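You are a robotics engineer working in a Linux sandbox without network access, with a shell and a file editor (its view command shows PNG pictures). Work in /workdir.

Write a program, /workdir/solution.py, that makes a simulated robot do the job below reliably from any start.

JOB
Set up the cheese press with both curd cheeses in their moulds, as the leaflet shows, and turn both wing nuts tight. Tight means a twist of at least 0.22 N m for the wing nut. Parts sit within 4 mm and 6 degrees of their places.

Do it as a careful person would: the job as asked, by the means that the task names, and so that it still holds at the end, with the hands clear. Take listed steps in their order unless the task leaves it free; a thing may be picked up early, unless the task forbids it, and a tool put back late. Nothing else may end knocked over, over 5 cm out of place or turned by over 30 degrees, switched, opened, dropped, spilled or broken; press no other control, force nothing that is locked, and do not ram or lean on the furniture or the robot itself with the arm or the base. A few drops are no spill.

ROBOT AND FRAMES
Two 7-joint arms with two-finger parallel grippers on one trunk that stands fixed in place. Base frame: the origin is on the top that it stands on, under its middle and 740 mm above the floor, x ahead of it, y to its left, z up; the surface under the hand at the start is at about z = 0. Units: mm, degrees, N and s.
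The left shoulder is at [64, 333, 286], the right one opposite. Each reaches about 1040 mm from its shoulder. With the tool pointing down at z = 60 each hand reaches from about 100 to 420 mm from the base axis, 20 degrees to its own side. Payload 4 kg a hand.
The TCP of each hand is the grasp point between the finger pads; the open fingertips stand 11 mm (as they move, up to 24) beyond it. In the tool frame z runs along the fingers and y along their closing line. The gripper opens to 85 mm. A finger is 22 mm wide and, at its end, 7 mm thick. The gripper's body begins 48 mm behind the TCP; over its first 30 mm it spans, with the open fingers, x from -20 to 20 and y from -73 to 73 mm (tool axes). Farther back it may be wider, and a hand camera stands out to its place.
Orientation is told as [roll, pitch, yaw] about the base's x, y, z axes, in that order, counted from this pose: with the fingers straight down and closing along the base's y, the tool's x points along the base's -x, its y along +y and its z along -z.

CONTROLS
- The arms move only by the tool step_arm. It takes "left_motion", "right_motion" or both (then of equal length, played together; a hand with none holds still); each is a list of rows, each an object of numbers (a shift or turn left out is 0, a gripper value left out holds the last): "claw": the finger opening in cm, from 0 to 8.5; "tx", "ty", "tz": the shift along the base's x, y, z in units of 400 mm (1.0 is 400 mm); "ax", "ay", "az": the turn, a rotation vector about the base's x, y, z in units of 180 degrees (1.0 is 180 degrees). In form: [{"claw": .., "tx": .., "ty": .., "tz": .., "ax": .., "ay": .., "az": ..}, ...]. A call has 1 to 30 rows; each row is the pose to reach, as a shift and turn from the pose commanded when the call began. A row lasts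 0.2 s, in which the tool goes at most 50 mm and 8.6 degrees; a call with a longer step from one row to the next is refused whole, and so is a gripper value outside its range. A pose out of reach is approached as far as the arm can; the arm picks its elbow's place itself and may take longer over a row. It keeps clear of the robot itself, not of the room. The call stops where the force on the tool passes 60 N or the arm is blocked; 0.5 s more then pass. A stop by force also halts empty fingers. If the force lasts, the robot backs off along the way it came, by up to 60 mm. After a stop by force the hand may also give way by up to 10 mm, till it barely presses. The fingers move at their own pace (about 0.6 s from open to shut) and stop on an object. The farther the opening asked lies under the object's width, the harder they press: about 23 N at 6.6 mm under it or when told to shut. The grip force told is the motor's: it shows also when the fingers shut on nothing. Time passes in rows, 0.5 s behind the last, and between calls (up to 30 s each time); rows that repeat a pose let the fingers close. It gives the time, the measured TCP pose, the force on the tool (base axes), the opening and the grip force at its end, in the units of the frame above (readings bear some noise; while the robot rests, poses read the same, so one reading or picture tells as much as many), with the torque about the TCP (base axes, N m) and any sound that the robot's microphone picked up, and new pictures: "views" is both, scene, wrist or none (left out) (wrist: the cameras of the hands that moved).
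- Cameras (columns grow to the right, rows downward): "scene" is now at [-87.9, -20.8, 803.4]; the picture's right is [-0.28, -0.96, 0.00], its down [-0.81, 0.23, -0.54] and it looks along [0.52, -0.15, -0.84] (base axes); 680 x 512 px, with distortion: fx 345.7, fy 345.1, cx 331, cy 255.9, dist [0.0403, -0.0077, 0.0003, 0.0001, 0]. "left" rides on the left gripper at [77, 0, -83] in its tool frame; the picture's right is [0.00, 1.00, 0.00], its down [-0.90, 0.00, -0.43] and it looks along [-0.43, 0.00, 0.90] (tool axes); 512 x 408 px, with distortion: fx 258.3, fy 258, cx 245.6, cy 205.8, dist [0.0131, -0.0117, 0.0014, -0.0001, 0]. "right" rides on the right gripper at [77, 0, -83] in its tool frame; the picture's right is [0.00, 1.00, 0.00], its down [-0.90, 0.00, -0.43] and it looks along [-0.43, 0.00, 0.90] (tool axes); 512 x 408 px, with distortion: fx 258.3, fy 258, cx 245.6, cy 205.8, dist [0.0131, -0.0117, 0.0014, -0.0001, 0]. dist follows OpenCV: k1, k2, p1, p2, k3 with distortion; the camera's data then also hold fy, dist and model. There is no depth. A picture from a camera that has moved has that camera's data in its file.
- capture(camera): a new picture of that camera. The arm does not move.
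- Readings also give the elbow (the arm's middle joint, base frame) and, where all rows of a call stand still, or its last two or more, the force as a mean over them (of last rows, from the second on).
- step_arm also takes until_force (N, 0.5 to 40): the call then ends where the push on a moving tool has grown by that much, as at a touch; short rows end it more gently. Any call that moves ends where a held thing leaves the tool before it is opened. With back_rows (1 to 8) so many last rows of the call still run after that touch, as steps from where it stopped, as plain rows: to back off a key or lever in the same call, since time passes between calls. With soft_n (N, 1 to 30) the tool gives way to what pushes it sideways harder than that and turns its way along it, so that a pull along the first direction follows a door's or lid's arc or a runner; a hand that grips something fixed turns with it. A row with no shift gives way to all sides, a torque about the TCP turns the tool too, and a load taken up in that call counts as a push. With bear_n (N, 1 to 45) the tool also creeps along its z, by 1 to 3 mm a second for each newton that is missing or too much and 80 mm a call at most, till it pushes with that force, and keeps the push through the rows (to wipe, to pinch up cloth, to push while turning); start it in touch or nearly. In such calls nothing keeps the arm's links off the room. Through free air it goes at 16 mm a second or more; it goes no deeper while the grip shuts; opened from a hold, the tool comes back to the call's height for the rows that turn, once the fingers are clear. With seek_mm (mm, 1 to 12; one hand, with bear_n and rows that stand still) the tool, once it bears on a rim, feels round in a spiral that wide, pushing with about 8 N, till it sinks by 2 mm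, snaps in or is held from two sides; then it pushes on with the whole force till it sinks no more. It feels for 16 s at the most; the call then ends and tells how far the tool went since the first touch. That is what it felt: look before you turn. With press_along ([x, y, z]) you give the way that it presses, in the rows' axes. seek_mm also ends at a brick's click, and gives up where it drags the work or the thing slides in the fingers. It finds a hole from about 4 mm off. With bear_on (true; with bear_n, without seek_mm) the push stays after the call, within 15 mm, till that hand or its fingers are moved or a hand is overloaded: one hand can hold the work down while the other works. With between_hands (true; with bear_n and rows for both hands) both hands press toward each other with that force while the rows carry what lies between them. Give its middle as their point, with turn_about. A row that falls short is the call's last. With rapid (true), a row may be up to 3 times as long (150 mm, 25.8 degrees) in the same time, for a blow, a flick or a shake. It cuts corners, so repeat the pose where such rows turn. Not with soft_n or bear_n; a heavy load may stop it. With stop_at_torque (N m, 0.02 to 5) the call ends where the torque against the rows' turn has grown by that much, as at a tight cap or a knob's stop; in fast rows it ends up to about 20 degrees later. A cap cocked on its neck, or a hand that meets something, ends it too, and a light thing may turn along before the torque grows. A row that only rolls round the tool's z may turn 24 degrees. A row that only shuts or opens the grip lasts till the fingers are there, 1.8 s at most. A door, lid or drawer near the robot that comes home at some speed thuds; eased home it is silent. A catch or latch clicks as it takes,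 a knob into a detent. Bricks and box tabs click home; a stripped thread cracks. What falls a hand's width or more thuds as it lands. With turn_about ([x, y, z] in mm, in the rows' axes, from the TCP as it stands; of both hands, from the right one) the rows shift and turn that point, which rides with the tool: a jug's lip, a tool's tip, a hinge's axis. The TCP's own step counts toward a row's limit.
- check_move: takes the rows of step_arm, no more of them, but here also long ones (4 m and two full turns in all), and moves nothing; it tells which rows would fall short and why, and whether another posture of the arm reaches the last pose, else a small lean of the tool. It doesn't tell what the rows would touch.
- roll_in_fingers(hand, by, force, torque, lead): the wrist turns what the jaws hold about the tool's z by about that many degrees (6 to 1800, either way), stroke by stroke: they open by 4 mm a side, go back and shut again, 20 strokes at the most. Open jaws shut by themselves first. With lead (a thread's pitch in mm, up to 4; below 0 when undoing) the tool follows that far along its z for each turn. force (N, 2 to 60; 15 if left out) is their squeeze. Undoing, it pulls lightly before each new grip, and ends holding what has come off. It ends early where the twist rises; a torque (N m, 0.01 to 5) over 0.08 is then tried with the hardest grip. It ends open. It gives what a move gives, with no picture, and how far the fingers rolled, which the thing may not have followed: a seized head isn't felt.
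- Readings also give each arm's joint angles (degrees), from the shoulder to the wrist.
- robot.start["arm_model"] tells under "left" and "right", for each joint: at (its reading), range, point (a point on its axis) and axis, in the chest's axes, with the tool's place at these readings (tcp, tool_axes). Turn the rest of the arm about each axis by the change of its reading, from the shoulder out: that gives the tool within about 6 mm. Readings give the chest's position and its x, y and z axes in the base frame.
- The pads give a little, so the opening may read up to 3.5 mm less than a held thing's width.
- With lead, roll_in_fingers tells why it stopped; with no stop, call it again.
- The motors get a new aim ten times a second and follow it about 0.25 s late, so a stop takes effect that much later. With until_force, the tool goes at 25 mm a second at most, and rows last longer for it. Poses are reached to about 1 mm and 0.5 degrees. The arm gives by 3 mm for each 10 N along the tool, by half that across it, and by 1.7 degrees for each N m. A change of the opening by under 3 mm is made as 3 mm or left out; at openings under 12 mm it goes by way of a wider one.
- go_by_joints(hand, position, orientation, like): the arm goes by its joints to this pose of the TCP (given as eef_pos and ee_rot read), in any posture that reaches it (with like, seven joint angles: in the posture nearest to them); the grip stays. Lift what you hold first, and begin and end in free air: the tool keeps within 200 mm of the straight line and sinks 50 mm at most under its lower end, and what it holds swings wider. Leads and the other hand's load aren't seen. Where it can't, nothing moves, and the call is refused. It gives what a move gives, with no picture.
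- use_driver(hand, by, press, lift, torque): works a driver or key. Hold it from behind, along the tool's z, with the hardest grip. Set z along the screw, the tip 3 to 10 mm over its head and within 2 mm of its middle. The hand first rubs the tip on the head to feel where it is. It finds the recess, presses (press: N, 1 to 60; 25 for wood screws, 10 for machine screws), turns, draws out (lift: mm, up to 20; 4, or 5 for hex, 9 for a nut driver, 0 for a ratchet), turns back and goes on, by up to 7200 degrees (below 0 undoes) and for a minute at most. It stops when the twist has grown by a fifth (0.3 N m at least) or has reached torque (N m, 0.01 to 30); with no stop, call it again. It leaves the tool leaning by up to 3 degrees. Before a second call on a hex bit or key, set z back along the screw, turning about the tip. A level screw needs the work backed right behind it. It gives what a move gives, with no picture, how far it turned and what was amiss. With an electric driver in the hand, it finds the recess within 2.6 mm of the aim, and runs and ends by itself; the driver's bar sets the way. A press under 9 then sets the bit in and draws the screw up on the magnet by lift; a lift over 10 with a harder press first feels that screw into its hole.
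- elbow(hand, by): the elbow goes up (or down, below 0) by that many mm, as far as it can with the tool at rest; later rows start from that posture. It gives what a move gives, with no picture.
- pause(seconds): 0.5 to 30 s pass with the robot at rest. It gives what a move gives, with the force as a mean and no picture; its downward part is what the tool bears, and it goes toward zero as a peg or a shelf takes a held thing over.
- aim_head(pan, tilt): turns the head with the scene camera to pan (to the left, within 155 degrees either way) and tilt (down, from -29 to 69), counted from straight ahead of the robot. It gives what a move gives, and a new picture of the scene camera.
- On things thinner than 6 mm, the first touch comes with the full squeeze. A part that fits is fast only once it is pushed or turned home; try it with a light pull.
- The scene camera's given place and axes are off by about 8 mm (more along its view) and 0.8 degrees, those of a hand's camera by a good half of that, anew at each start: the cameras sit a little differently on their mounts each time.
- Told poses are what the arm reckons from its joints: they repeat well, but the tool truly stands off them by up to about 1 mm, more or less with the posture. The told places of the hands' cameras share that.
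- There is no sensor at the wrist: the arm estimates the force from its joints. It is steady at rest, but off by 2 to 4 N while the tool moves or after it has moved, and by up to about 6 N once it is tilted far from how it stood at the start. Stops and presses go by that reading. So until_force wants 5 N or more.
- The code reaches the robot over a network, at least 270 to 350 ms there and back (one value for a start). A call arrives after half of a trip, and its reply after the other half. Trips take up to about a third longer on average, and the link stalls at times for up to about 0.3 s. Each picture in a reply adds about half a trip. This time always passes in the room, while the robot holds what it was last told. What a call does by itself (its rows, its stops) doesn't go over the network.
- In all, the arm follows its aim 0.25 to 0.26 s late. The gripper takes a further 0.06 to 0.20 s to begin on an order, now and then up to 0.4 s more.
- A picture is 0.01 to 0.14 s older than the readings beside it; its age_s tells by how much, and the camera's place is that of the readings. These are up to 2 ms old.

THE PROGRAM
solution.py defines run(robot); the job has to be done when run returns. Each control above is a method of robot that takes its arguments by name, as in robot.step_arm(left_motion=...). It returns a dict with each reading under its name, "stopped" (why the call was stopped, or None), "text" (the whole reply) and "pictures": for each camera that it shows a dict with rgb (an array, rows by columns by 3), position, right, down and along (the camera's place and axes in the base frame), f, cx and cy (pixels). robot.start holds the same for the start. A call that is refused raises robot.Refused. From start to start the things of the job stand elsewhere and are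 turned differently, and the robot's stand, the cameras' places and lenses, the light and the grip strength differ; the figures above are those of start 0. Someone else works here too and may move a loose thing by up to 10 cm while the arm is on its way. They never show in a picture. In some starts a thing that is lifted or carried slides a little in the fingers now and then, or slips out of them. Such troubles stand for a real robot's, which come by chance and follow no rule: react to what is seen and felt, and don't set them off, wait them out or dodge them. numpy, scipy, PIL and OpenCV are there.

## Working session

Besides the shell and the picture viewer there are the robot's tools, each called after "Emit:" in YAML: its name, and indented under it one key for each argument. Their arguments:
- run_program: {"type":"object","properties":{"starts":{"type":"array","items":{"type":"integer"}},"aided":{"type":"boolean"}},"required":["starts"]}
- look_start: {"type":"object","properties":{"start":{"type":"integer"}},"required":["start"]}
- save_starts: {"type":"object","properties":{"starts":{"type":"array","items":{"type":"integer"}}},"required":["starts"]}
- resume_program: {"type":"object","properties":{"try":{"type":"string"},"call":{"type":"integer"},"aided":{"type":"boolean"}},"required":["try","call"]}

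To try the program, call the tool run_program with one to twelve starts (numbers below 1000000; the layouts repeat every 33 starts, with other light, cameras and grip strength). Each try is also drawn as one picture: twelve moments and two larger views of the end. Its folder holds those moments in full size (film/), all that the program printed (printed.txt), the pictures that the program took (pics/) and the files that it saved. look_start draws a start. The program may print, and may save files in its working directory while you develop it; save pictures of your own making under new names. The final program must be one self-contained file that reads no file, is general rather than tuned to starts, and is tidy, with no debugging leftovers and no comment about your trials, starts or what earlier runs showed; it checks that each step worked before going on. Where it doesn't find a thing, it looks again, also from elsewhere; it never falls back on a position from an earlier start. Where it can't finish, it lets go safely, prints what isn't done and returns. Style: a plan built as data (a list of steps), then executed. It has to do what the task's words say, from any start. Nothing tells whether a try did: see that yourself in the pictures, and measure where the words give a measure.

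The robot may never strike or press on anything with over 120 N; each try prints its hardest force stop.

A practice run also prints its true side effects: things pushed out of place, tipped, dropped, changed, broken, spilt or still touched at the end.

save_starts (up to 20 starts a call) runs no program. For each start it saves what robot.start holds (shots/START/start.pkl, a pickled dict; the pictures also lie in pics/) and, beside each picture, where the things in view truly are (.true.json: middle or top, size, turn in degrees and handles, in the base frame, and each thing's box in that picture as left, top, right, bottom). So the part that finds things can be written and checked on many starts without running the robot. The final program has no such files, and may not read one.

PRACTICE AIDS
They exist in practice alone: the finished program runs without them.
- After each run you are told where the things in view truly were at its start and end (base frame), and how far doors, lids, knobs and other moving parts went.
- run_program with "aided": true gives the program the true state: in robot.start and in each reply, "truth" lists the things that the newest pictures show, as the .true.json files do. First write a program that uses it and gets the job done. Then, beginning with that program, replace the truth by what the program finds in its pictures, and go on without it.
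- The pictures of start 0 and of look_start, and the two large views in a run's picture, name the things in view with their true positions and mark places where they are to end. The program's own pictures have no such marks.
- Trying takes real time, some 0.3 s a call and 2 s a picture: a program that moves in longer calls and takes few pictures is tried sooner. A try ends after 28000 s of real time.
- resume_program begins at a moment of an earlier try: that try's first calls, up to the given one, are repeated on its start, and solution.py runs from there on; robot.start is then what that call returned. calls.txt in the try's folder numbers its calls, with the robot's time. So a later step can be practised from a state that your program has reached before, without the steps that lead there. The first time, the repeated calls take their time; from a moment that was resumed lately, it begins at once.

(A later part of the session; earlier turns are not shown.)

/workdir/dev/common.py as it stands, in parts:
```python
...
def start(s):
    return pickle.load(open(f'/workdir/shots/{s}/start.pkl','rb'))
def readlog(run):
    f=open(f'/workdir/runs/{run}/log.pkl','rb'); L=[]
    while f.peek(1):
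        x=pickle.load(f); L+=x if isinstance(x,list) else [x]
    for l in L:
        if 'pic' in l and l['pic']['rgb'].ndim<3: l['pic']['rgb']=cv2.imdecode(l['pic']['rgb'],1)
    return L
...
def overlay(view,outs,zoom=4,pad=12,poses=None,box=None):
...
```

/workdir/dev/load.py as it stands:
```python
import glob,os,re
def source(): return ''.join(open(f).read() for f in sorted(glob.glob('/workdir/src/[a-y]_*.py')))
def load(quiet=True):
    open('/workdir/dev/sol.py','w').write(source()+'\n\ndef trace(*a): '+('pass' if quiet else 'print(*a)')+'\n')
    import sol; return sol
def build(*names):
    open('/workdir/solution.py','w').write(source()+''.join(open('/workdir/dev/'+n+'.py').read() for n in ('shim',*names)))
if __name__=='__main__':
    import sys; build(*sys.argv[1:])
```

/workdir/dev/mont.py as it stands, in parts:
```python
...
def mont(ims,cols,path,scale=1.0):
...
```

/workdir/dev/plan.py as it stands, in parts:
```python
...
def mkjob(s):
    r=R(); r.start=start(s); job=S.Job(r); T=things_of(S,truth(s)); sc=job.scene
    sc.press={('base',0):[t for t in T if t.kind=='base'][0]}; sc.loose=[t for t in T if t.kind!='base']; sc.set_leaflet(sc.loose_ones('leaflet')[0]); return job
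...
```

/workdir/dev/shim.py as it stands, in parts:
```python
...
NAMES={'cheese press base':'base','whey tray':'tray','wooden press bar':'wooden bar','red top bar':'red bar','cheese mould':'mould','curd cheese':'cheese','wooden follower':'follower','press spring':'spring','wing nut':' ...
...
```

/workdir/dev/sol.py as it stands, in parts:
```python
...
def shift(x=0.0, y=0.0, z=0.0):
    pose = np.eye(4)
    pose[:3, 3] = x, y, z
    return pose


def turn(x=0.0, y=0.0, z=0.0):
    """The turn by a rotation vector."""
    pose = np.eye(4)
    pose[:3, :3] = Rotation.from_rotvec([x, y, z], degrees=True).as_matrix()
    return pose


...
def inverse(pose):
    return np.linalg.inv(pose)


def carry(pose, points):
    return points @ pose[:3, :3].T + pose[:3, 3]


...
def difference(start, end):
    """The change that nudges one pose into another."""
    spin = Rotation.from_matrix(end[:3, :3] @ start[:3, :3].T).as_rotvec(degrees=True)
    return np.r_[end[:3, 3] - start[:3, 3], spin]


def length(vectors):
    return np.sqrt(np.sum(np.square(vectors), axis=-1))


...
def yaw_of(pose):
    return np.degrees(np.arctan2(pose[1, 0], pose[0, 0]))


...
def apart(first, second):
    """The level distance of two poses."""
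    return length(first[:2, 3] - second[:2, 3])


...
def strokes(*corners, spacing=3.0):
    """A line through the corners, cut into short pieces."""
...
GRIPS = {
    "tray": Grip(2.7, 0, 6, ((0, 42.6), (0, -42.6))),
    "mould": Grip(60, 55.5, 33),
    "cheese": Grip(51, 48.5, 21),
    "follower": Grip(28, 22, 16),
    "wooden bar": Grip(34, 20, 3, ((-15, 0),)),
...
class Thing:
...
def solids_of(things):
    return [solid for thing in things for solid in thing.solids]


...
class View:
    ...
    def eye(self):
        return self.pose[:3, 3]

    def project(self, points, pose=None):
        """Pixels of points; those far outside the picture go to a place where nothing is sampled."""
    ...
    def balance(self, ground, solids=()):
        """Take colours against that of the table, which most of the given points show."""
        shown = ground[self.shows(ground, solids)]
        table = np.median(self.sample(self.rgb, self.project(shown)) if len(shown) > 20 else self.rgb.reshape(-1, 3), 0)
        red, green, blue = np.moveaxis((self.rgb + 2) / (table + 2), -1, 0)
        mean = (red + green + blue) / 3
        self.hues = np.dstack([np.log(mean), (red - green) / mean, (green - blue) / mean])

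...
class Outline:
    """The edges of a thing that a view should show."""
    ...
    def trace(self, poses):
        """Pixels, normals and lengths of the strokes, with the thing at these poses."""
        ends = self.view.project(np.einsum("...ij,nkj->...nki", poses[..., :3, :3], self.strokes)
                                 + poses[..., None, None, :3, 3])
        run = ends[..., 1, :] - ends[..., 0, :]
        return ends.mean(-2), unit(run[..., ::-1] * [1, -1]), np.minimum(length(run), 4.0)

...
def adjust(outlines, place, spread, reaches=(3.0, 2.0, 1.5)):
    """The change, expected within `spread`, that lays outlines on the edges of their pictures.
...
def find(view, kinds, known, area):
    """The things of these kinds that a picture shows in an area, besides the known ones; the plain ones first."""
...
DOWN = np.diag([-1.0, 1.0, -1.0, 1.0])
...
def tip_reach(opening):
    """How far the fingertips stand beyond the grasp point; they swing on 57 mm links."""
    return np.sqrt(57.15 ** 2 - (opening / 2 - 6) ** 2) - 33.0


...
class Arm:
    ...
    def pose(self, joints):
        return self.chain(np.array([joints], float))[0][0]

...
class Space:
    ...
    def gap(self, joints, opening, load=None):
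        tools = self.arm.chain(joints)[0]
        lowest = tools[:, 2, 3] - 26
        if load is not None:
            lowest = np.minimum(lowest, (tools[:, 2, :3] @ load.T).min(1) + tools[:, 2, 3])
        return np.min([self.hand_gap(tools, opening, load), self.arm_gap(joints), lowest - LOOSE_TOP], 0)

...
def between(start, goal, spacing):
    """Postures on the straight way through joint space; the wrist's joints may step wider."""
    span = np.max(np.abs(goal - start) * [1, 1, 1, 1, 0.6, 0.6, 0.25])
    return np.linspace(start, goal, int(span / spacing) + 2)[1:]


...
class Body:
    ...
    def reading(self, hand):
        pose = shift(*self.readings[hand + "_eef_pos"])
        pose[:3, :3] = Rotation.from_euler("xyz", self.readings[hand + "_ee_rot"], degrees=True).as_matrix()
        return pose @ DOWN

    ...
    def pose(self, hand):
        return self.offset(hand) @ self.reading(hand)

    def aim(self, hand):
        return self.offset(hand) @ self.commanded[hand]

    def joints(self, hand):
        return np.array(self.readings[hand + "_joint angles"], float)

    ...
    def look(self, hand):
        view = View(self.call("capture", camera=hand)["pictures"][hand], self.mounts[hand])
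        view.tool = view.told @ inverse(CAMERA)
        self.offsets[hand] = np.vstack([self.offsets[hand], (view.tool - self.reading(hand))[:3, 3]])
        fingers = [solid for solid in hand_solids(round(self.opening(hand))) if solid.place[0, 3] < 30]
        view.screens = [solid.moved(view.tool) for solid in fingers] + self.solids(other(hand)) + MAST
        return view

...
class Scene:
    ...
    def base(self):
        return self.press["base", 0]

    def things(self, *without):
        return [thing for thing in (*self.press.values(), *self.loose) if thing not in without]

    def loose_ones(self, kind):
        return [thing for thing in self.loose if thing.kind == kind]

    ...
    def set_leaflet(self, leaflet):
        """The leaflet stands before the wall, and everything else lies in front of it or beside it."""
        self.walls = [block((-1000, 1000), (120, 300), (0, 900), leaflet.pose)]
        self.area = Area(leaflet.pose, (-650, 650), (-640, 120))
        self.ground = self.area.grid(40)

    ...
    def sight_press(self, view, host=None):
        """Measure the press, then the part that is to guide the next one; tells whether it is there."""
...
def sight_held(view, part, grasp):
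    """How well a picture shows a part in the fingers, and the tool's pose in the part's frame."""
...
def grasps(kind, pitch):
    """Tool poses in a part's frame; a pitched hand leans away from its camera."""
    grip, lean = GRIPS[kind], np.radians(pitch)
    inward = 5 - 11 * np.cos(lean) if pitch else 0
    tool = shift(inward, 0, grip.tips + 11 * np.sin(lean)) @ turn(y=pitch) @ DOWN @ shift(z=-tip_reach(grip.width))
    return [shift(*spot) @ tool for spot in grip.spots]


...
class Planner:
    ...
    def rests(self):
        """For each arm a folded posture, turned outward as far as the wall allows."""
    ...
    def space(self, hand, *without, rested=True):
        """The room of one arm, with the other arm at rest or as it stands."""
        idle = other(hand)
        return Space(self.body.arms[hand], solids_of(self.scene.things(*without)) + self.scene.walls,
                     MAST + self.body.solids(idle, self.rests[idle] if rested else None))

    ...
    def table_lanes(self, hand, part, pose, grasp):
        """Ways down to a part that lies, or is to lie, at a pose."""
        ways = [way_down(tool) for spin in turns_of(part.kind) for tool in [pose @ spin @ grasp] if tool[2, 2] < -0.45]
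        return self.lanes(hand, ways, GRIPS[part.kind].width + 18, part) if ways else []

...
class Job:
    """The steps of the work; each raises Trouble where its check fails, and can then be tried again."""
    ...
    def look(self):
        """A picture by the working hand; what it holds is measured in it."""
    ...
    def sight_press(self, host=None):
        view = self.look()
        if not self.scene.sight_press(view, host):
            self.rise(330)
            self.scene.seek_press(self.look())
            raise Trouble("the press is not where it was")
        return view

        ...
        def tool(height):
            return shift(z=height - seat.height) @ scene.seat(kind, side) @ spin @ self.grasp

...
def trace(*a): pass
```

View /workdir/v/c1.png

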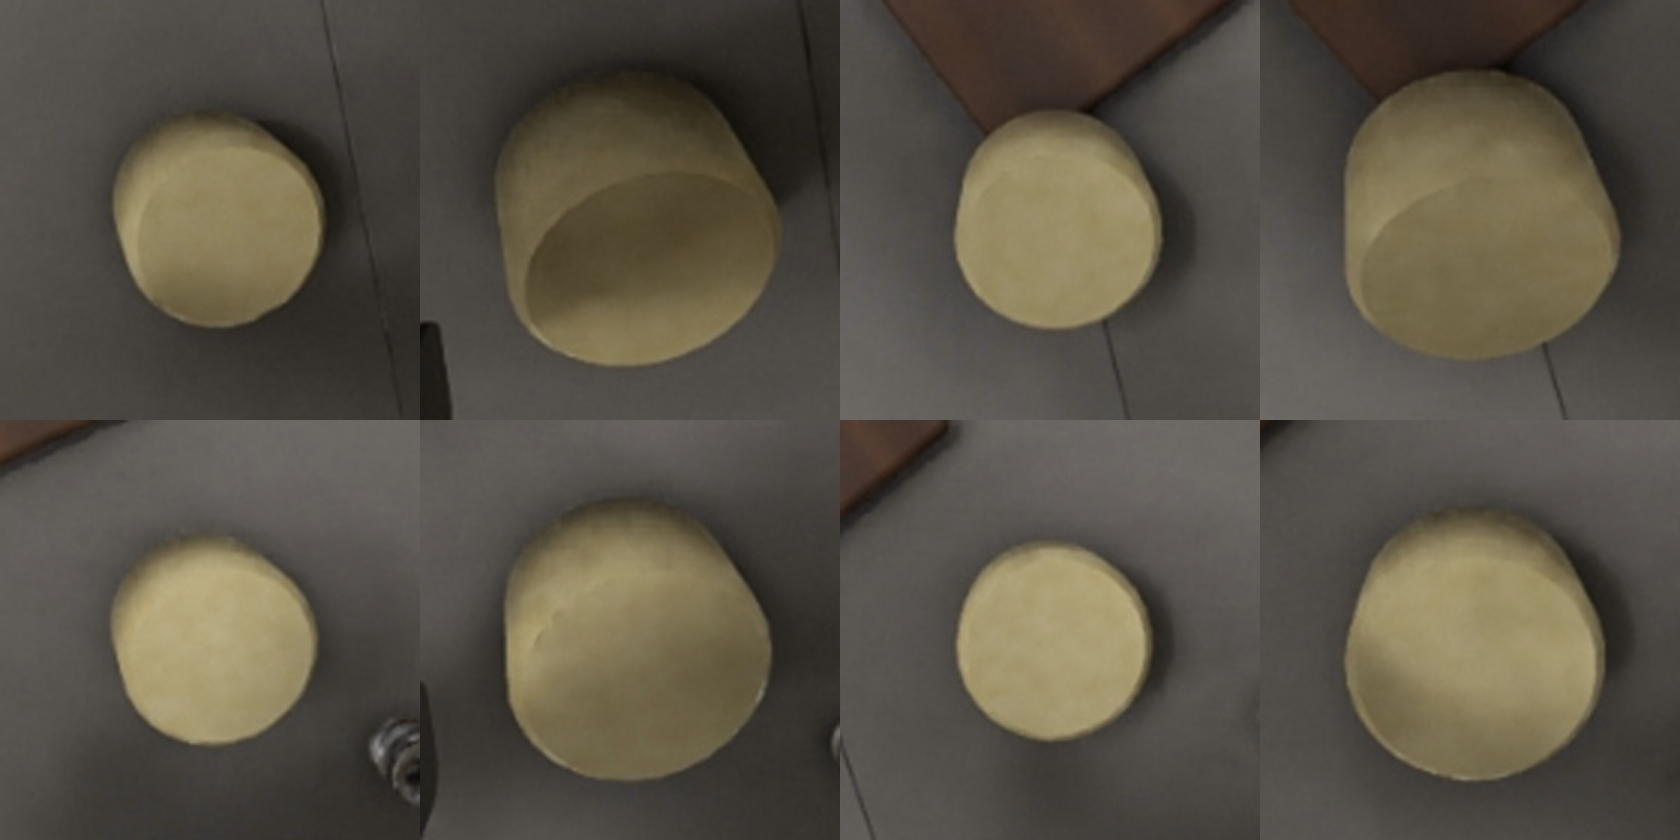

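```bash
cd /workdir/dev; cat >> common.py <<'E'
class R: pass
def restore(S,s,l):
    r=R(); r.start=start(s); job=S.Job(r); sc=job.scene; b=job.body
    b.readings.update(l['readings']); b.mounts=l['mounts']; b.commanded=l['commanded']; b.offsets=l['offsets']
    sc.press={k:S.Thing(k[0],p) for k,p in l['press'].items()}; sc.loose=[S.Thing(*x) for x in l['loose']]
    sc.set_leaflet(sc.loose_ones('leaflet')[0]); job.hand=l['hand']; job.grasp=l['grasp']
    if l['held']: job.held=S.Thing(l['held'],b.pose(job.hand)@S.inverse(job.grasp))
    return job
def view_of(S,job,l):
    job.body.robot.capture=lambda camera:{'pictures':{camera:l['pic']}}
    return job.body.look(l['hand'])
E
cat > c2.py <<'E'
import sys; from common import *; import load; S=load.load(); from mont import mont
np.set_printoptions(precision=2,suppress=True,linewidth=200)
L=readlog('013_start2'); l=L[-1]; job=restore(S,2,l); b=job.body; P=job.planner
print(b.joints('right'),b.pose('right')[:3,3],P.rests, b.joints('left'))
sp=P.space('right',rested=False)
j=b.joints('right'); g=np.r_[P.rests['right'][:6],j[6]]
print(sp.gap(np.array([j,g]),85)); print(sp.gap(S.between(j,g,9),85)); print(b.arms['right'].limits)
print([(t.kind,t.pose[:3,3]) for t in job.scene.loose])
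E
python3 c2.py; grep -n "wing nut" ../runs/013_start0/trace.txt | cut -c1-150 | head -30
```

```text
[ 16.9  41.6  -0.5  48.6   0.3  89.8 117.7] [ 626.76 -154.55  289.76] {'left': array([-85.,  -5.,   0., 100.,   0.,  85.,   0.]), 'right': array([-85.,  -5.,  -0., 100.,  -0.,  85.,  -0.])} [-83.8  -5.1   0.9 100.2   0.3  84.9 119.8]
[35.65 40.  ]
[ -24.77  -70.07  -90.69 -103.67 -105.82  -95.04  -93.88  -67.    -28.05   18.     40.     40.  ]
[[-175.  175.]
 [-126.  126.]
 [-175.  175.]
 [   2.  145.]
 [-175.  175.]
 [-117.  117.]
 [-175.  175.]]
[('leaflet', array([ 618.24, -133.05,   -0.01])), ('cheese', array([ 409.23, -131.29,   -0.1 ])), ('wooden bar', array([ 200.99, -200.35,   -0.05])), ('mould', array([466.76,  -0.7 ,  -0.01])), ('wing nut', array([168.58,  48.51,  -0.01])), ('cheese', array([170.43,  35.35,   7.29])), ('board', array([201.88, -81.  ,  -0.03])), ('mould', array([475.47, 348.2 ,  -0.01])), ('tray', array([635.16, 291.53,   0.03])), ('wing nut', array([714.86, 166.82,   0.01])), ('wing nut', array([755.43, 223.63,  -0.  ])), ('red bar', array([ 246.21, -298.94,   -0.1 ])), ('red bar', array([ 230.69, -305.33,   -0.04])), ('spring', array([ -21.39, -144.05,   -0.01]))]
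23:30     candidate wing nut [571.84  82.53  -0.  ] 0.46 0.60 1.00
24:30     candidate wing nut [ 507.72 -332.57    0.  ] 0.45 0.31 1.00
25:30     candidate wing nut [ 497.55 -397.25    0.01] 0.37 0.28 0.93
27:30     candidate wing nut [ 495.19 -369.88   -0.  ] 0.32 0.24 0.96
32:30   sight wing nut 0.21 [-1.13 -5.63  0.  ] 0.00
84:105   sight wing nut 0.53 [-3.26 -0.32 -0.  ] 0.00
89:112   sight wing nut 0.52 [0.17 0.19 0.01] 0.00
328:493   sight wing nut 0.63 [-1.1  -0.72  0.01] 0.00
355:528   sight wing nut 0.69 [ 0.93  1.87 -0.  ] 0.00
406:610   sight wing nut 0.06 [-2.19 -1.6  -0.01] 0.00
473:712 STEP set the first wing nut in its place call 338
474:712 FETCH wing nut -1 right 2.06 [568.57  83.55   0.01] 0.00 False
476:718   sight wing nut 0.67 [-0.53 -1.32  0.02] 0.00
477:718   sight wing nut 0.67 [-0.02  0.02  0.02] 0.00
478:718     candidate wing nut [716.69  53.62  -0.  ] 0.38 0.21 1.00
480:720   sight wing nut 0.69 [ 0.34 -0.04  0.01] 0.00
485:727   held wing nut [0.49 0.45] [ 0.33  0.07  0.3  -0.04  0.06 -0.61]
488:732   held wing nut [0.44 0.4 ] [-0.02 -0.08  0.05 -0.24  0.04  0.13]
492:734   held wing nut [0.44 0.43] [ 0.15  0.06 -0.15 -0.07 -0.05  0.14]
495:744   seated wing nut 0.62 0.55 [-0.21  0.23  0.2  -0.01 -0.04 -0.16]
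496:746 STEP set the second wing nut in its place call 356
497:746 explore right 83.31 142.00 ['wing nut']
499:749 explore right 16.03 37.38 ['wing nut']
501:753 explore right 9.64 25.75 ['wing nut']
503:755 explore right 9.01 24.24 ['wing nut']
505:757 explore right 8.94 23.92 ['wing nut']
507:759 explore right 8.92 23.82 ['wing nut']
509:761 explore right 8.92 23.77 ['wing nut']
511:763 explore right 8.92 23.74 ['wing nut']
513:765 explore right 8.92 23.72 ['wing nut']
```

View /workdir/runs/013_start2/film.png

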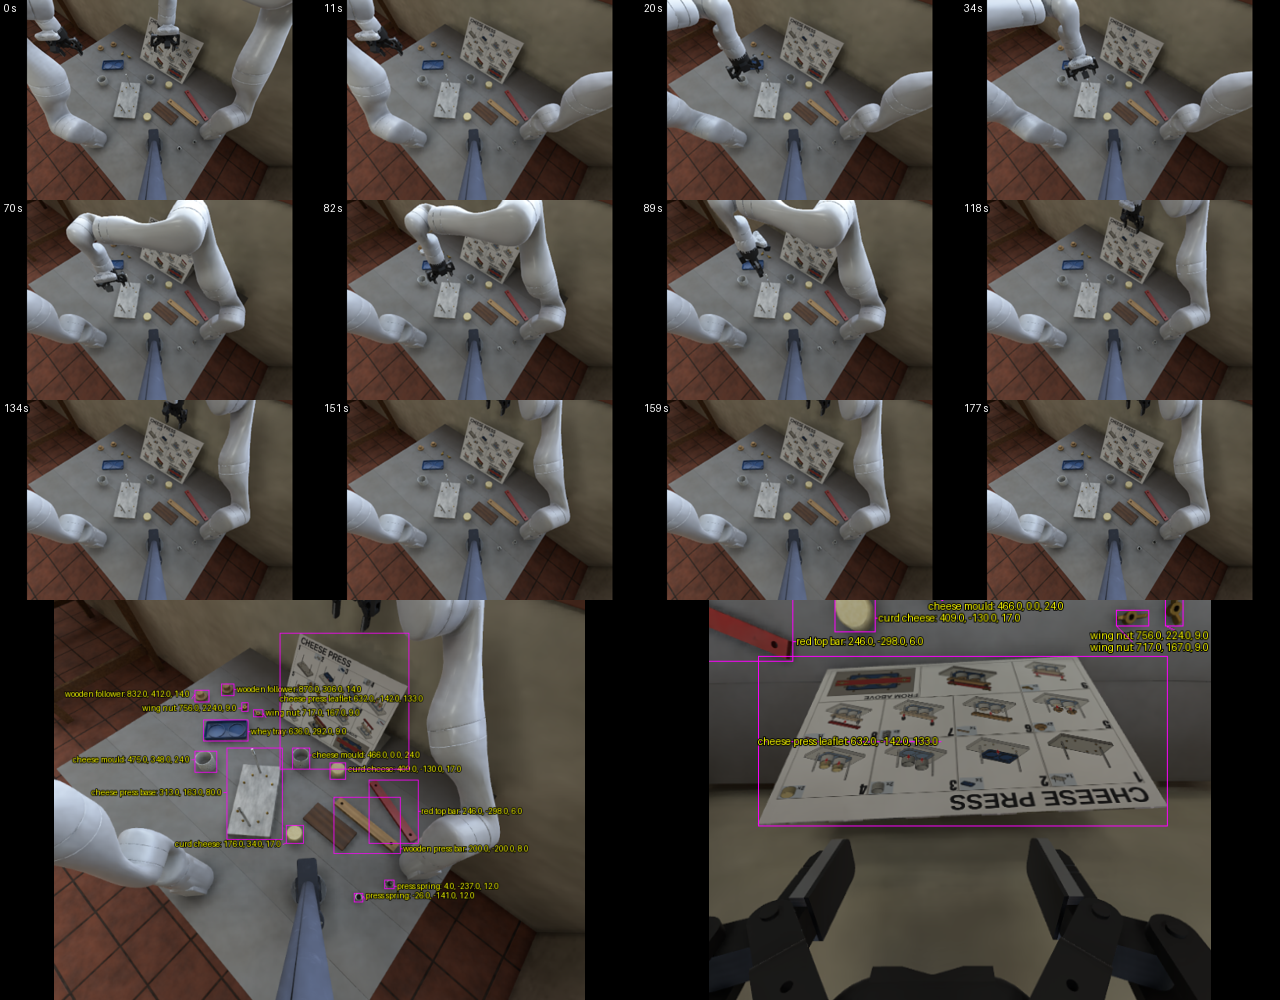

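```bash
cd /workdir/dev; cat > c3.py <<'E'
import sys; from plan import *
for s,kind in ((5,'wing nut'),(7,'wing nut'),(23,'wing nut'),(25,'wing nut'),(11,'wooden bar')):
    job=mkjob(s); sc=job.scene; P=job.planner
    order=list(S.LEAFLET_ORDER); sc.loose=[t for t in sc.loose if t.kind not in order[:order.index(kind)]]
    for t in sc.loose_ones(kind):
        loc=S.inverse(sc.area.frame)@t.pose
        print(s,kind,t.pose[:2,3],round(S.yaw_of(t.pose)),'in leaflet frame',loc[:2,3],round(S.yaw_of(loc)),[(h,round(S.length(t.pose[:2,3]-job.body.arms[h].shoulder[:2])),round(np.degrees(np.arctan2(*(t.pose[:2,3]-job.body.arms[h].shoulder[:2])[::-1])))) for h in S.HANDS])
        for h in S.HANDS:
            ok=[]
            for pitch in (0,15,30,45,60,-15,-30,-45):
              for roll in (0,10,-10,20,-20,30,-30):
                g=S.grasps(kind,abs(pitch))[0]
                if pitch<0: g=S.shift(z=S.GRIPS[kind].tips+11*np.sin(np.radians(-pitch)))@S.turn(y=pitch)@S.DOWN@S.shift(z=-S.tip_reach(S.GRIPS[kind].width))
                g=S.shift(z=8)@S.turn(x=roll)@S.shift(z=-8)@g
                if P.table_lanes(h,t,t.pose,g): ok.append((pitch,roll))
            print('   ',h,len(ok),ok[:14])
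E
python3 c3.py
```

```text
5 wing nut [459.  89.] 94 in leaflet frame [ -57.98 -277.19] -131 [('left', 466, -31), ('right', 579, 46)]
    left 43 [(0, 0), (0, 10), (0, -10), (0, 20), (0, -20), (0, 30), (0, -30), (15, 0), (15, 10), (15, -10), (15, 20), (15, -20), (15, 30), (15, -30)]
    right 47 [(0, 0), (0, 10), (0, -10), (0, 20), (0, -20), (15, 0), (15, 10), (15, -10), (15, 20), (15, -20), (15, 30), (15, -30), (30, 0), (30, 10)]
5 wing nut [830. 306.] -86 in leaflet frame [-473.76 -168.29] 49 [('left', 770, -2), ('right', 999, 40)]
    left 32 [(0, 10), (0, -10), (0, 20), (0, -20), (0, 30), (0, -30), (15, -10), (15, 20), (15, -20), (15, 30), (15, -30), (30, -10), (30, 20), (30, -20)]
    right 0 []
7 wing nut [737.  63.] -104 in leaflet frame [-278.92  -56.66] 30 [('left', 727, -22), ('right', 783, 30)]
    left 25 [(0, 10), (0, 20), (0, -20), (0, 30), (0, -30), (15, -10), (15, -20), (15, 30), (15, -30), (30, -10), (30, -20), (30, -30), (45, -10), (45, -20)]
    right 5 [(0, 20), (0, -20), (0, 30), (0, -30), (15, 30)]
7 wing nut [725. 334.] 17 in leaflet frame [-465.53 -253.54] 151 [('left', 665, 0), ('right', 940, 45)]
    left 54 [(0, 0), (0, 10), (0, -10), (0, 20), (0, -20), (0, 30), (0, -30), (15, 0), (15, 10), (15, -10), (15, 20), (15, -20), (15, 30), (15, -30)]
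    right 9 [(45, -10), (45, -20), (45, -30), (60, 0), (60, -10), (60, -20), (-45, 10), (-45, 20), (-45, 30)]
23 wing nut [245.  88.] 157 in leaflet frame [  29.89 -420.61] -70 [('left', 305, -53), ('right', 457, 66)]
    left 29 [(0, 0), (0, 10), (0, -10), (0, 20), (0, -20), (0, 30), (0, -30), (15, 0), (15, 10), (15, -10), (15, 20), (15, -20), (15, 30), (15, -30)]
    right 40 [(0, 0), (0, 10), (0, -10), (0, 20), (0, -20), (0, 30), (0, -30), (15, 0), (15, 10), (15, -10), (15, 20), (15, -20), (15, 30), (15, -30)]
23 wing nut [730.  36.] -16 in leaflet frame [-262.85  -30.44] 117 [('left', 732, -24), ('right', 763, 29)]
    left 9 [(15, 20), (15, 30), (30, 20), (30, 30), (45, 30), (-15, -20), (-15, -30), (-30, -30), (-45, -30)]
    right 0 []
25 wing nut [180. 187.] -62 in leaflet frame [-342.19 -503.46] 35 [('left', 187, -50), ('right', 531, 77)]
    left 47 [(0, 30), (0, -30), (15, 0), (15, 10), (15, -10), (15, 20), (15, -20), (15, 30), (15, -30), (30, 0), (30, 10), (30, -10), (30, 20), (30, -20)]
    right 50 [(0, 0), (0, 10), (0, -10), (0, 20), (0, -20), (0, 30), (0, -30), (15, 0), (15, 10), (15, -10), (15, 20), (15, -20), (15, 30), (15, -30)]
25 wing nut [486. -20.] -101 in leaflet frame [-174.03 -174.51] -4 [('left', 551, -39), ('right', 527, 36)]
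    left 21 [(15, 20), (15, -20), (15, 30), (30, 10), (30, 20), (30, 30), (45, 10), (45, 20), (45, 30), (60, 0), (60, 10), (60, 20), (60, -20), (-15, -20)]
    right 11 [(0, 30), (0, -30), (15, 20), (15, -20), (15, -30), (30, 10), (30, -30), (45, -30), (-15, -20), (-15, 30), (-30, 30)]
11 wooden bar [-76.  75.] 31 in leaflet frame [ 386.08 -540.23] 166 [('left', 289, -118), ('right', 427, 109)]
    left 3 [(15, 20), (15, 30), (30, 30)]
    right 8 [(0, 20), (0, 30), (15, 20), (15, 30), (15, -30), (30, 30), (-15, 20), (-15, 30)]
```

```bash
cd /workdir/dev; cat > c4.py <<'E'
import sys,time; from common import *; import load; S=load.load(); from mont import mont
np.set_printoptions(precision=2,suppress=True,linewidth=200)
rows=[]; crops=[]
for run in sys.argv[2:]:
  s=int(run.split('start')[1]); L=readlog(run); last=None
  for i,l in enumerate(L):
    if i<8 or l['held'] and i%3: continue
    job=restore(S,s,l); v=view_of(S,job,l); sc=job.scene
    if last is not None and S.length(v.eye-last)<30: continue
    last=v.eye
    if v.eye[2]<150: continue
    if job.held: v.screens+=job.held.solids
    known=list(sc.press.values())+sc.loose_ones('leaflet')
    v.balance(sc.ground,S.solids_of(sc.things()))
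    cand=[]; S.trace=lambda *a: cand.append(a)
    S.find(v,[k for k in S.LOOKS if k not in('leaflet','base')],known,sc.area)
    T=[(NAMES[t['name']],np.array(t['centre'])) for t in l['truth']]
    for _,kind,p,score,match,share in cand:
        d=min([S.length(c[:2]-p[:2]) for k,c in T if k==kind and c[2]<30]+[999])
        px=v.project(p+(0,0,10)); x,y=px.astype(int); im=np.pad(l['pic']['rgb'],((40,40),(40,40),(0,0)))[max(y,0):max(y,0)+80,max(x,0):max(x,0)+80]
        rows.append((kind,S.length(p-v.eye),score,match,share,d,run,i,im))
pickle.dump(rows,open(sys.argv[1],'wb'))
E
(time python3 c4.py /tmp/a.pkl 013_start0 013_start2 & python3 c4.py /tmp/b.pkl 013_start1; wait) 2>&1 | tail -5
cat > c5.py <<'E'
import pickle,numpy as np,sys
np.set_printoptions(precision=2,suppress=True,linewidth=220)
rows=sum([pickle.load(open(f,'rb')) for f in sys.argv[1:]],[])
for kind in sorted({r[0] for r in rows}):
    print(kind)
    for lo,hi in ((0,300),(300,420),(420,2000)):
        R=[r for r in rows if r[0]==kind and lo<=r[1]<hi and r[4]>0.7]
        t=np.array(sorted(r[3] for r in R if r[5]<12)); f=np.array(sorted([r[3] for r in R if r[5]>=12],reverse=True))
        print('  ',lo,'true',len(t),t[:7],'med',np.median(t).round(2) if len(t) else '','false',len(f),f[:8])
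E
python3 c5.py /tmp/a.pkl /tmp/b.pkl
```

```text
AttributeError: module 'sol' has no attribute 'Job'

real	3m35.036s
user	3m48.681s
sys	0m3.553sTraceback (most recent call last):
  File "/workdir/dev/c5.py", line 3, in <module>
    rows=sum([pickle.load(open(f,'rb')) for f in sys.argv[1:]],[])
                          ~~~~^^^^^^^^
FileNotFoundError: [Errno 2] No such file or directory: '/tmp/b.pkl'
```

```bash
cd /workdir/dev; python3 - <<'E'
s=open('load.py').read()
s=s.replace("""    open('/workdir/dev/sol.py','w').write(source()+'\\n\\ndef trace(*a): '+('pass' if quiet else 'print(*a)')+'\\n')
    import sol; return sol""","""    import sys,importlib; name=f'sol{os.getpid()}'; sys.dont_write_bytecode=True; os.makedirs('/tmp/sols',exist_ok=True); sys.path.append('/tmp/sols')
    open(f'/tmp/sols/{name}.py','w').write(source()+'\\n\\ndef trace(*a): '+('pass' if quiet else 'print(*a)')+'\\n')
    return importlib.import_module(name)""")
open('load.py','w').write(s)
E
rm -f sol.py; ls /tmp/*.pkl; time python3 c4.py /tmp/b.pkl 013_start1;  python3 c5.py /tmp/a.pkl /tmp/b.pkl
```

```text
/tmp/a.pkl
/tmp/det0.pkl
/tmp/det1.pkl
board
   0 true 3 [0.76 0.82 0.84] med 0.82 false 11 [0.5  0.4  0.32 0.32 0.32 0.3  0.28 0.22]
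   300 true 11 [0.77 0.78 0.8  0.8  0.8  0.8  0.8 ] med 0.8 false 10 [0.47 0.4  0.4  0.35 0.29 0.25 0.24 0.22]
   420 true 3 [0.76 0.79 0.83] med 0.79 false 9 [0.55 0.48 0.46 0.45 0.42 0.34 0.28 0.23]
cheese
   0 true 26 [0.52 0.61 0.65 0.65 0.65 0.66 0.66] med 0.78 false 0 []
   300 true 9 [0.77 0.78 0.78 0.79 0.8  0.81 0.83] med 0.8 false 1 [0.16]
   420 true 8 [0.65 0.65 0.66 0.66 0.67 0.7  0.71] med 0.67 false 0 []
follower
   0 true 8 [0.58 0.64 0.67 0.68 0.68 0.71 0.71] med 0.68 false 16 [0.34 0.25 0.24 0.22 0.21 0.21 0.16 0.15]
   300 true 1 [0.72] med 0.72 false 22 [0.28 0.26 0.25 0.23 0.21 0.2  0.2  0.2 ]
   420 true 4 [0.65 0.67 0.68 0.68] med 0.68 false 13 [0.28 0.26 0.22 0.17 0.16 0.15 0.15 0.15]
mould
   0 true 9 [0.13 0.28 0.52 0.54 0.68 0.78 0.79] med 0.68 false 63 [0.28 0.27 0.27 0.25 0.24 0.23 0.22 0.21]
   300 true 3 [0.79 0.83 0.93] med 0.83 false 34 [0.46 0.43 0.34 0.29 0.28 0.27 0.26 0.26]
   420 true 3 [0.62 0.73 0.77] med 0.73 false 20 [0.28 0.25 0.25 0.21 0.18 0.18 0.15 0.15]
red bar
   0 true 4 [0.8  0.85 0.85 0.9 ] med 0.85 false 6 [0.74 0.65 0.63 0.53 0.49 0.31]
   300 true 6 [0.81 0.82 0.83 0.84 0.85 0.86] med 0.83 false 9 [0.66 0.65 0.61 0.5  0.48 0.47 0.43 0.42]
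   420 true 8 [0.63 0.68 0.83 0.83 0.84 0.84 0.84] med 0.84 false 6 [0.69 0.68 0.68 0.67 0.46 0.38]
spring
   0 true 20 [0.43 0.46 0.47 0.47 0.49 0.49 0.58] med 0.62 false 32 [0.42 0.28 0.26 0.25 0.25 0.23 0.21 0.2 ]
   300 true 12 [0.28 0.35 0.38 0.39 0.43 0.43 0.44] med 0.44 false 27 [0.35 0.32 0.31 0.3  0.29 0.28 0.27 0.26]
   420 true 7 [0.33 0.44 0.47 0.47 0.53 0.55 0.57] med 0.47 false 24 [0.39 0.31 0.23 0.23 0.21 0.19 0.18 0.16]
tray
   0 true 1 [0.84] med 0.84 false 0 []
   300 true 0 [] med  false 0 []
   420 true 1 [0.77] med 0.77 false 1 [0.13]
wing nut
   0 true 10 [0.28 0.56 0.6  0.6  0.61 0.61 0.65] med 0.61 false 25 [0.26 0.25 0.24 0.23 0.23 0.21 0.2  0.19]
   300 true 12 [0.26 0.54 0.6  0.6  0.61 0.61 0.62] med 0.61 false 25 [0.36 0.34 0.29 0.28 0.28 0.28 0.26 0.26]
   420 true 7 [0.45 0.46 0.48 0.52 0.52 0.52 0.56] med 0.52 false 9 [0.33 0.32 0.27 0.26 0.25 0.23 0.22 0.13]
wooden bar
   0 true 2 [0.89 0.91] med 0.9 false 10 [0.57 0.56 0.49 0.37 0.21 0.19 0.17 0.15]
   300 true 2 [0.77 0.79] med 0.78 false 5 [0.47 0.37 0.32 0.17 0.16]
   420 true 4 [0.83 0.84 0.86 0.88] med 0.85 false 5 [0.55 0.47 0.46 0.46 0.46]
real	2m47.272s
user	2m58.326s
sys	0m4.042s
```

```bash
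cd /workdir/dev; cat > c6.py <<'E'
import sys,time; from common import *; import load; S=load.load(); from mont import mont
np.set_printoptions(precision=2,suppress=True,linewidth=200)
ims=[]
for run in sys.argv[1:]:
  s=int(run.split('start')[1]); L=readlog(run)
  for i,l in enumerate(L):
    if l['held'] not in('wing nut','spring'): continue
    job=restore(S,s,l); v=view_of(S,job,l); sc=job.scene
    posts=[sc.base.pose@S.shift(sd*102) for sd in (-1,1)]
    post=min(posts,key=lambda p:S.apart(p,v.tool))
    if not 10<S.apart(post,v.tool)<30: continue
    m,job.grasp=S.sight_held(v,job.held,job.grasp); ho=S.Outline(v,job.held); v.screens+=job.held.solids
    sc.sight_press(v)
    o=S.Outline(v,sc.base,sc.things(sc.base))
    post=min([sc.base.pose@S.shift(sd*102) for sd in (-1,1)],key=lambda p:S.apart(p,v.tool))
    keep=(S.length(S.carry(sc.base.pose,o.points)[:,:2]-post[:2,3])<6)&(o.points[:,2]>125)
    o.strokes=o.strokes[keep]; o.points=o.points[keep]
    ch=S.adjust([o],lambda c:[(v.pose,S.shift(*c)@sc.base.pose)],(2,2))
    print(run,i,l['readings']['time'],l['held'],keep.sum(),'post-only shift in tool axes',v.tool[:2,:2].T@ch,o.match(sc.base.pose).round(2),o.match(S.shift(*ch)@sc.base.pose).round(2))
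    ims.append(overlay(v,[o,ho],zoom=420))
mont(ims,4,'/workdir/v/c6.png')
E
python3 c6.py 013_start1 013_start0
```

```text
013_start1 75 497.4 spring 31 post-only shift in tool axes [-0.13  0.02] 0.45 0.46
013_start1 81 534.7 spring 29 post-only shift in tool axes [0.17 0.14] 0.44 0.42
013_start1 93 604.6 wing nut 6 post-only shift in tool axes [-0.01  0.07] 0.32 0.32
013_start1 95 616.8 wing nut 7 post-only shift in tool axes [-0.52 -0.1 ] 0.36 0.38
013_start1 97 629.1 wing nut 7 post-only shift in tool axes [-0.49 -0.15] 0.4 0.43
013_start1 103 667.8 wing nut 21 post-only shift in tool axes [ 0.05 -0.05] 0.7 0.7
013_start0 93 623.4 spring 36 post-only shift in tool axes [0.02 0.03] 0.6 0.6
013_start0 100 661.2 spring 1 post-only shift in tool axes [0. 0.] 0.01 0.01
013_start0 112 732.0 wing nut 18 post-only shift in tool axes [-0.23 -0.23] 0.51 0.52
```

View /workdir/v/c6.png

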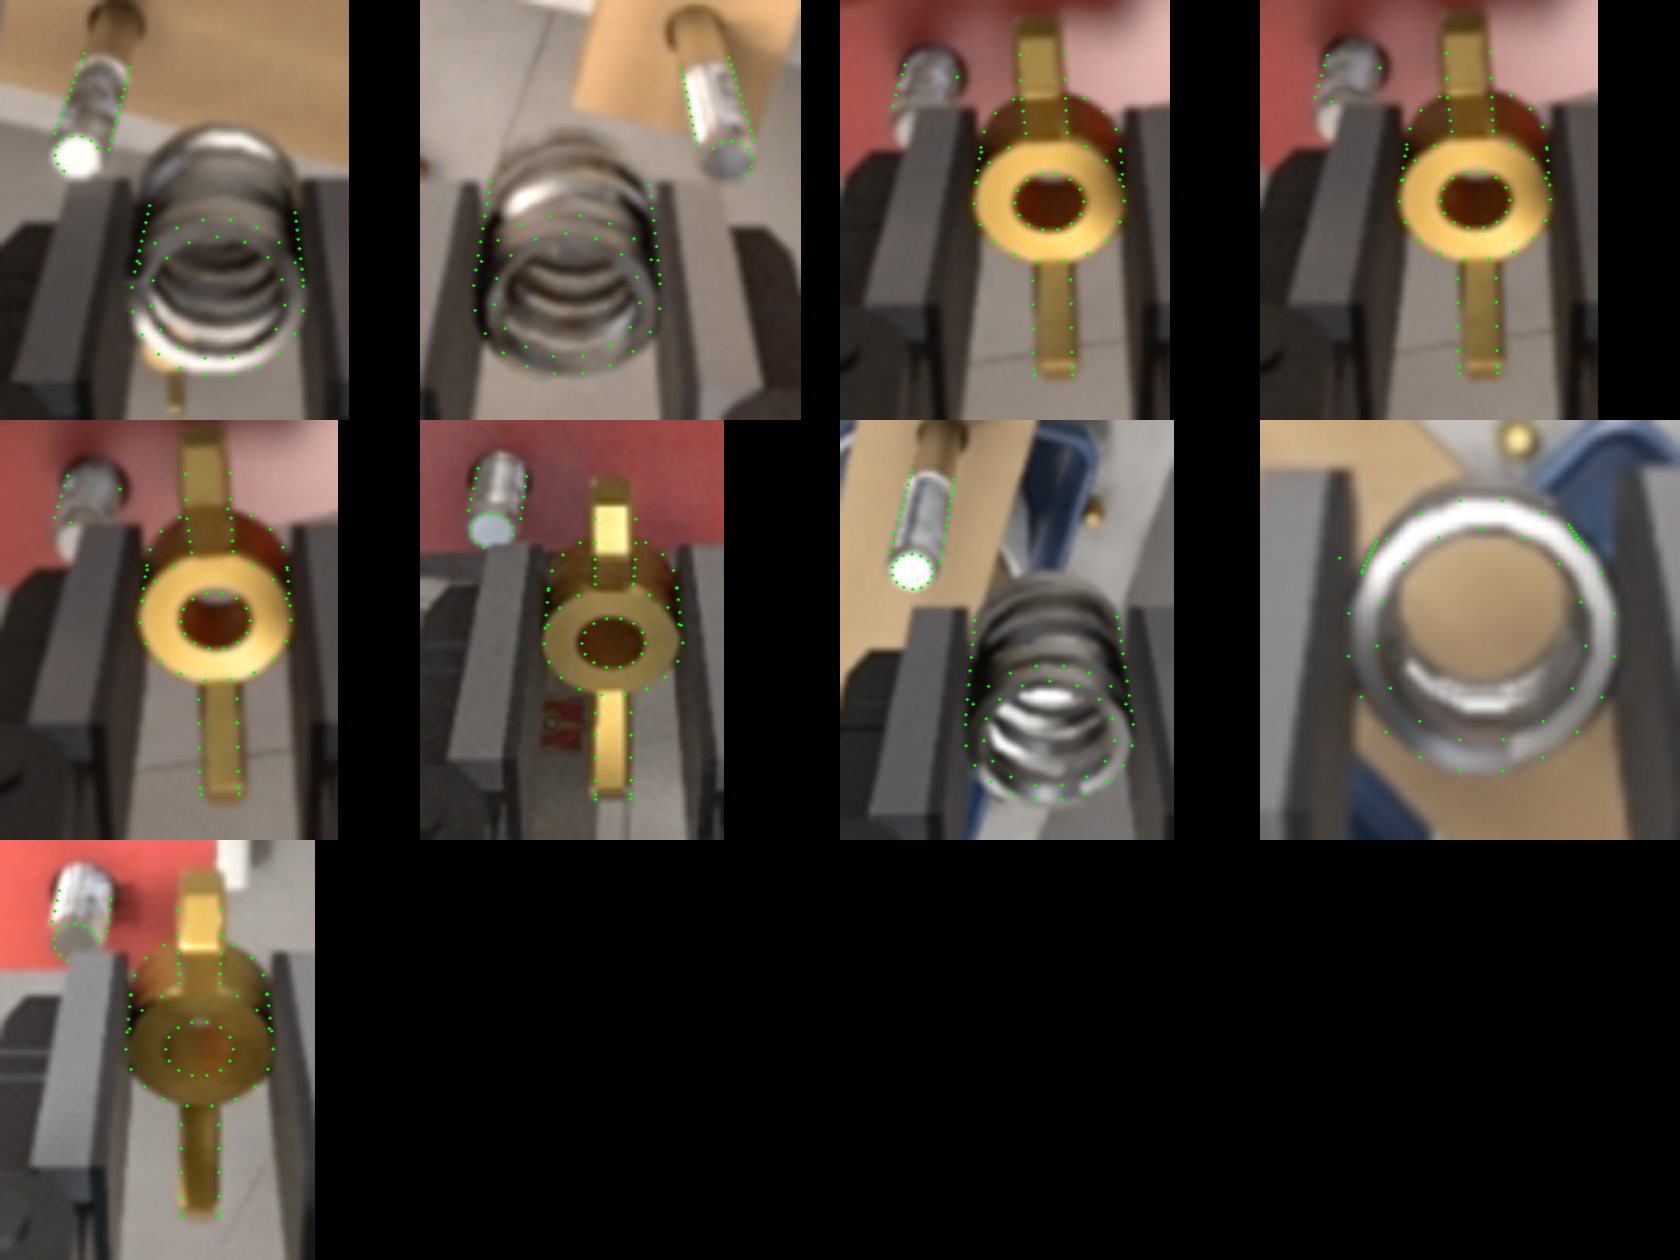

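```bash
cd /workdir/dev; cat > c7.py <<'E'
import sys,time; from common import *; import load; S=load.load()
np.set_printoptions(precision=2,suppress=True,linewidth=200)
for run in sys.argv[1:]:
  s=int(run.split('start')[1]); L=readlog(run)
  for i,l in enumerate(L):
    if l['held'] not in('wing nut','red bar'): continue
    job=restore(S,s,l); v=view_of(S,job,l); b=job.body; h=l['hand']
    print(run,i,l['readings']['time'],l['held'],h,'cam-aim',S.difference(b.aim(h),v.tool),'read-cmd',S.difference(b.commanded[h],b.reading(h))[:3],'offs',(v.tool-b.reading(h))[:3,3],'grasp',l['grasp'][:3,3])
E
python3 c7.py 013_start1 013_start0
```

```text
013_start1 86 563.2 red bar right cam-aim [ 0.13  0.6   0.13 -0.04 -0.02  0.11] read-cmd [-0.23  0.32  0.42] offs [ 0.81  1.92 -1.75] grasp [-15.05   0.    25.71]
013_start1 87 568.3 red bar right cam-aim [ 0.41  0.37 -0.09  0.21  0.11 -0.18] read-cmd [0.06 0.18 0.14] offs [ 0.5   2.09 -1.68] grasp [-15.69  -0.04  26.45]
013_start1 88 570.9 red bar right cam-aim [ 0.04 -0.38  0.08  0.11  0.15  0.1 ] read-cmd [ 0.11 -0.4   0.1 ] offs [ 0.06  1.97 -1.43] grasp [-15.72   0.    26.15]
013_start1 92 599.7 wing nut right cam-aim [ 0.86 -0.77  0.26 -0.13  0.24 -0.2 ] read-cmd [-0.26  0.04  0.23] offs [ 2.75  0.34 -1.53] grasp [-0.36  0.   26.42]
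013_start1 93 604.6 wing nut right cam-aim [ 0.85 -1.35 -0.23 -0.09  0.17  0.37] read-cmd [-0.06 -0.38 -0.49] offs [ 2.8  -0.15 -1.19] grasp [-1.24  0.13 25.77]
013_start1 94 606.5 wing nut right cam-aim [ 0.43 -1.23  0.24  0.04 -0.04  0.17] read-cmd [-0.29 -0.04 -0.88] offs [ 2.93 -0.81  0.05] grasp [-1.59  0.14 26.37]
013_start1 95 616.8 wing nut right cam-aim [ 0.02 -1.04  0.07 -0.02  0.21  0.2 ] read-cmd [-0.09 -0.2   0.77] offs [ 2.59 -0.8  -2.14] grasp [-1.84  0.16 26.65]
013_start1 96 618.7 wing nut right cam-aim [ 0.01 -0.8  -0.45 -0.09  0.06  0.13] read-cmd [ 0.08 -0.01 -0.65] offs [ 2.77 -1.17 -1.03] grasp [-2.03  0.17 26.8 ]
013_start1 97 629.1 wing nut right cam-aim [-0.39 -0.89 -0.01  0.14 -0.03  0.16] read-cmd [-0.31 -0.46  0.46] offs [ 2.73 -1.02 -1.88] grasp [-2.16  0.22 26.9 ]
013_start1 98 631.1 wing nut right cam-aim [-0.05 -0.61 -0.21 -0.    0.09  0.04] read-cmd [ 0.3  -0.34 -0.42] offs [ 2.29 -0.96 -1.01] grasp [-2.07  0.13 26.69]
013_start1 102 663.8 wing nut left cam-aim [ 0.43 -0.14  0.28  0.1   0.27 -0.04] read-cmd [ 0.16 -0.21  0.3 ] offs [ 0.13  0.18 -0.14] grasp [ 0.09  0.   25.98]
013_start1 103 667.8 wing nut left cam-aim [-0.08 -0.01 -0.33  0.22 -0.05  0.22] read-cmd [-0.34  0.19 -0.31] offs [ 0.25 -0.16 -0.1 ] grasp [ 0.69 -0.18 26.12]
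013_start1 104 669.9 wing nut left cam-aim [ 0.07  0.3  -0.57 -0.07 -0.17 -0.03] read-cmd [-0.2   0.42 -0.7 ] offs [ 0.35 -0.1   0.1 ] grasp [ 0.64 -0.65 25.88]
013_start0 105 693.3 red bar right cam-aim [ 0.35  0.18  0.3   0.18 -0.05 -0.31] read-cmd [0.4  0.44 0.38] offs [-0.64 -0.55 -0.38] grasp [-15.1    0.    26.17]
013_start0 106 697.4 red bar right cam-aim [-0.14 -0.26  0.28  0.01 -0.03  0.04] read-cmd [-0.24 -0.15  0.34] offs [-0.42 -0.45 -0.31] grasp [-15.11  -0.1   26.6 ]
013_start0 107 699.8 red bar right cam-aim [-0.51  0.03 -0.45  0.05 -0.18 -0.28] read-cmd [-0.31  0.27 -0.68] offs [-0.85 -0.61  0.08] grasp [-14.88   0.02  26.1 ]
013_start0 111 727.1 wing nut right cam-aim [-0.36  0.22  0.23 -0.09 -0.05 -0.12] read-cmd [-0.8   0.23  0.07] offs [-0.14 -0.55 -0.07] grasp [-0.03  0.   26.36]
013_start0 112 732.0 wing nut right cam-aim [-0.41  0.09  0.25  0.08 -0.07 -0.09] read-cmd [-0.53 -0.05  0.19] offs [-0.47 -0.35 -0.15] grasp [ 0.27 -0.05 26.66]
013_start0 113 733.9 wing nut right cam-aim [-0.31 -0.14  0.04  0.18 -0.31 -0.12] read-cmd [-0.27 -0.03  0.35] offs [-0.7  -0.66 -0.61] grasp [ 0.23  0.14 26.71]
```

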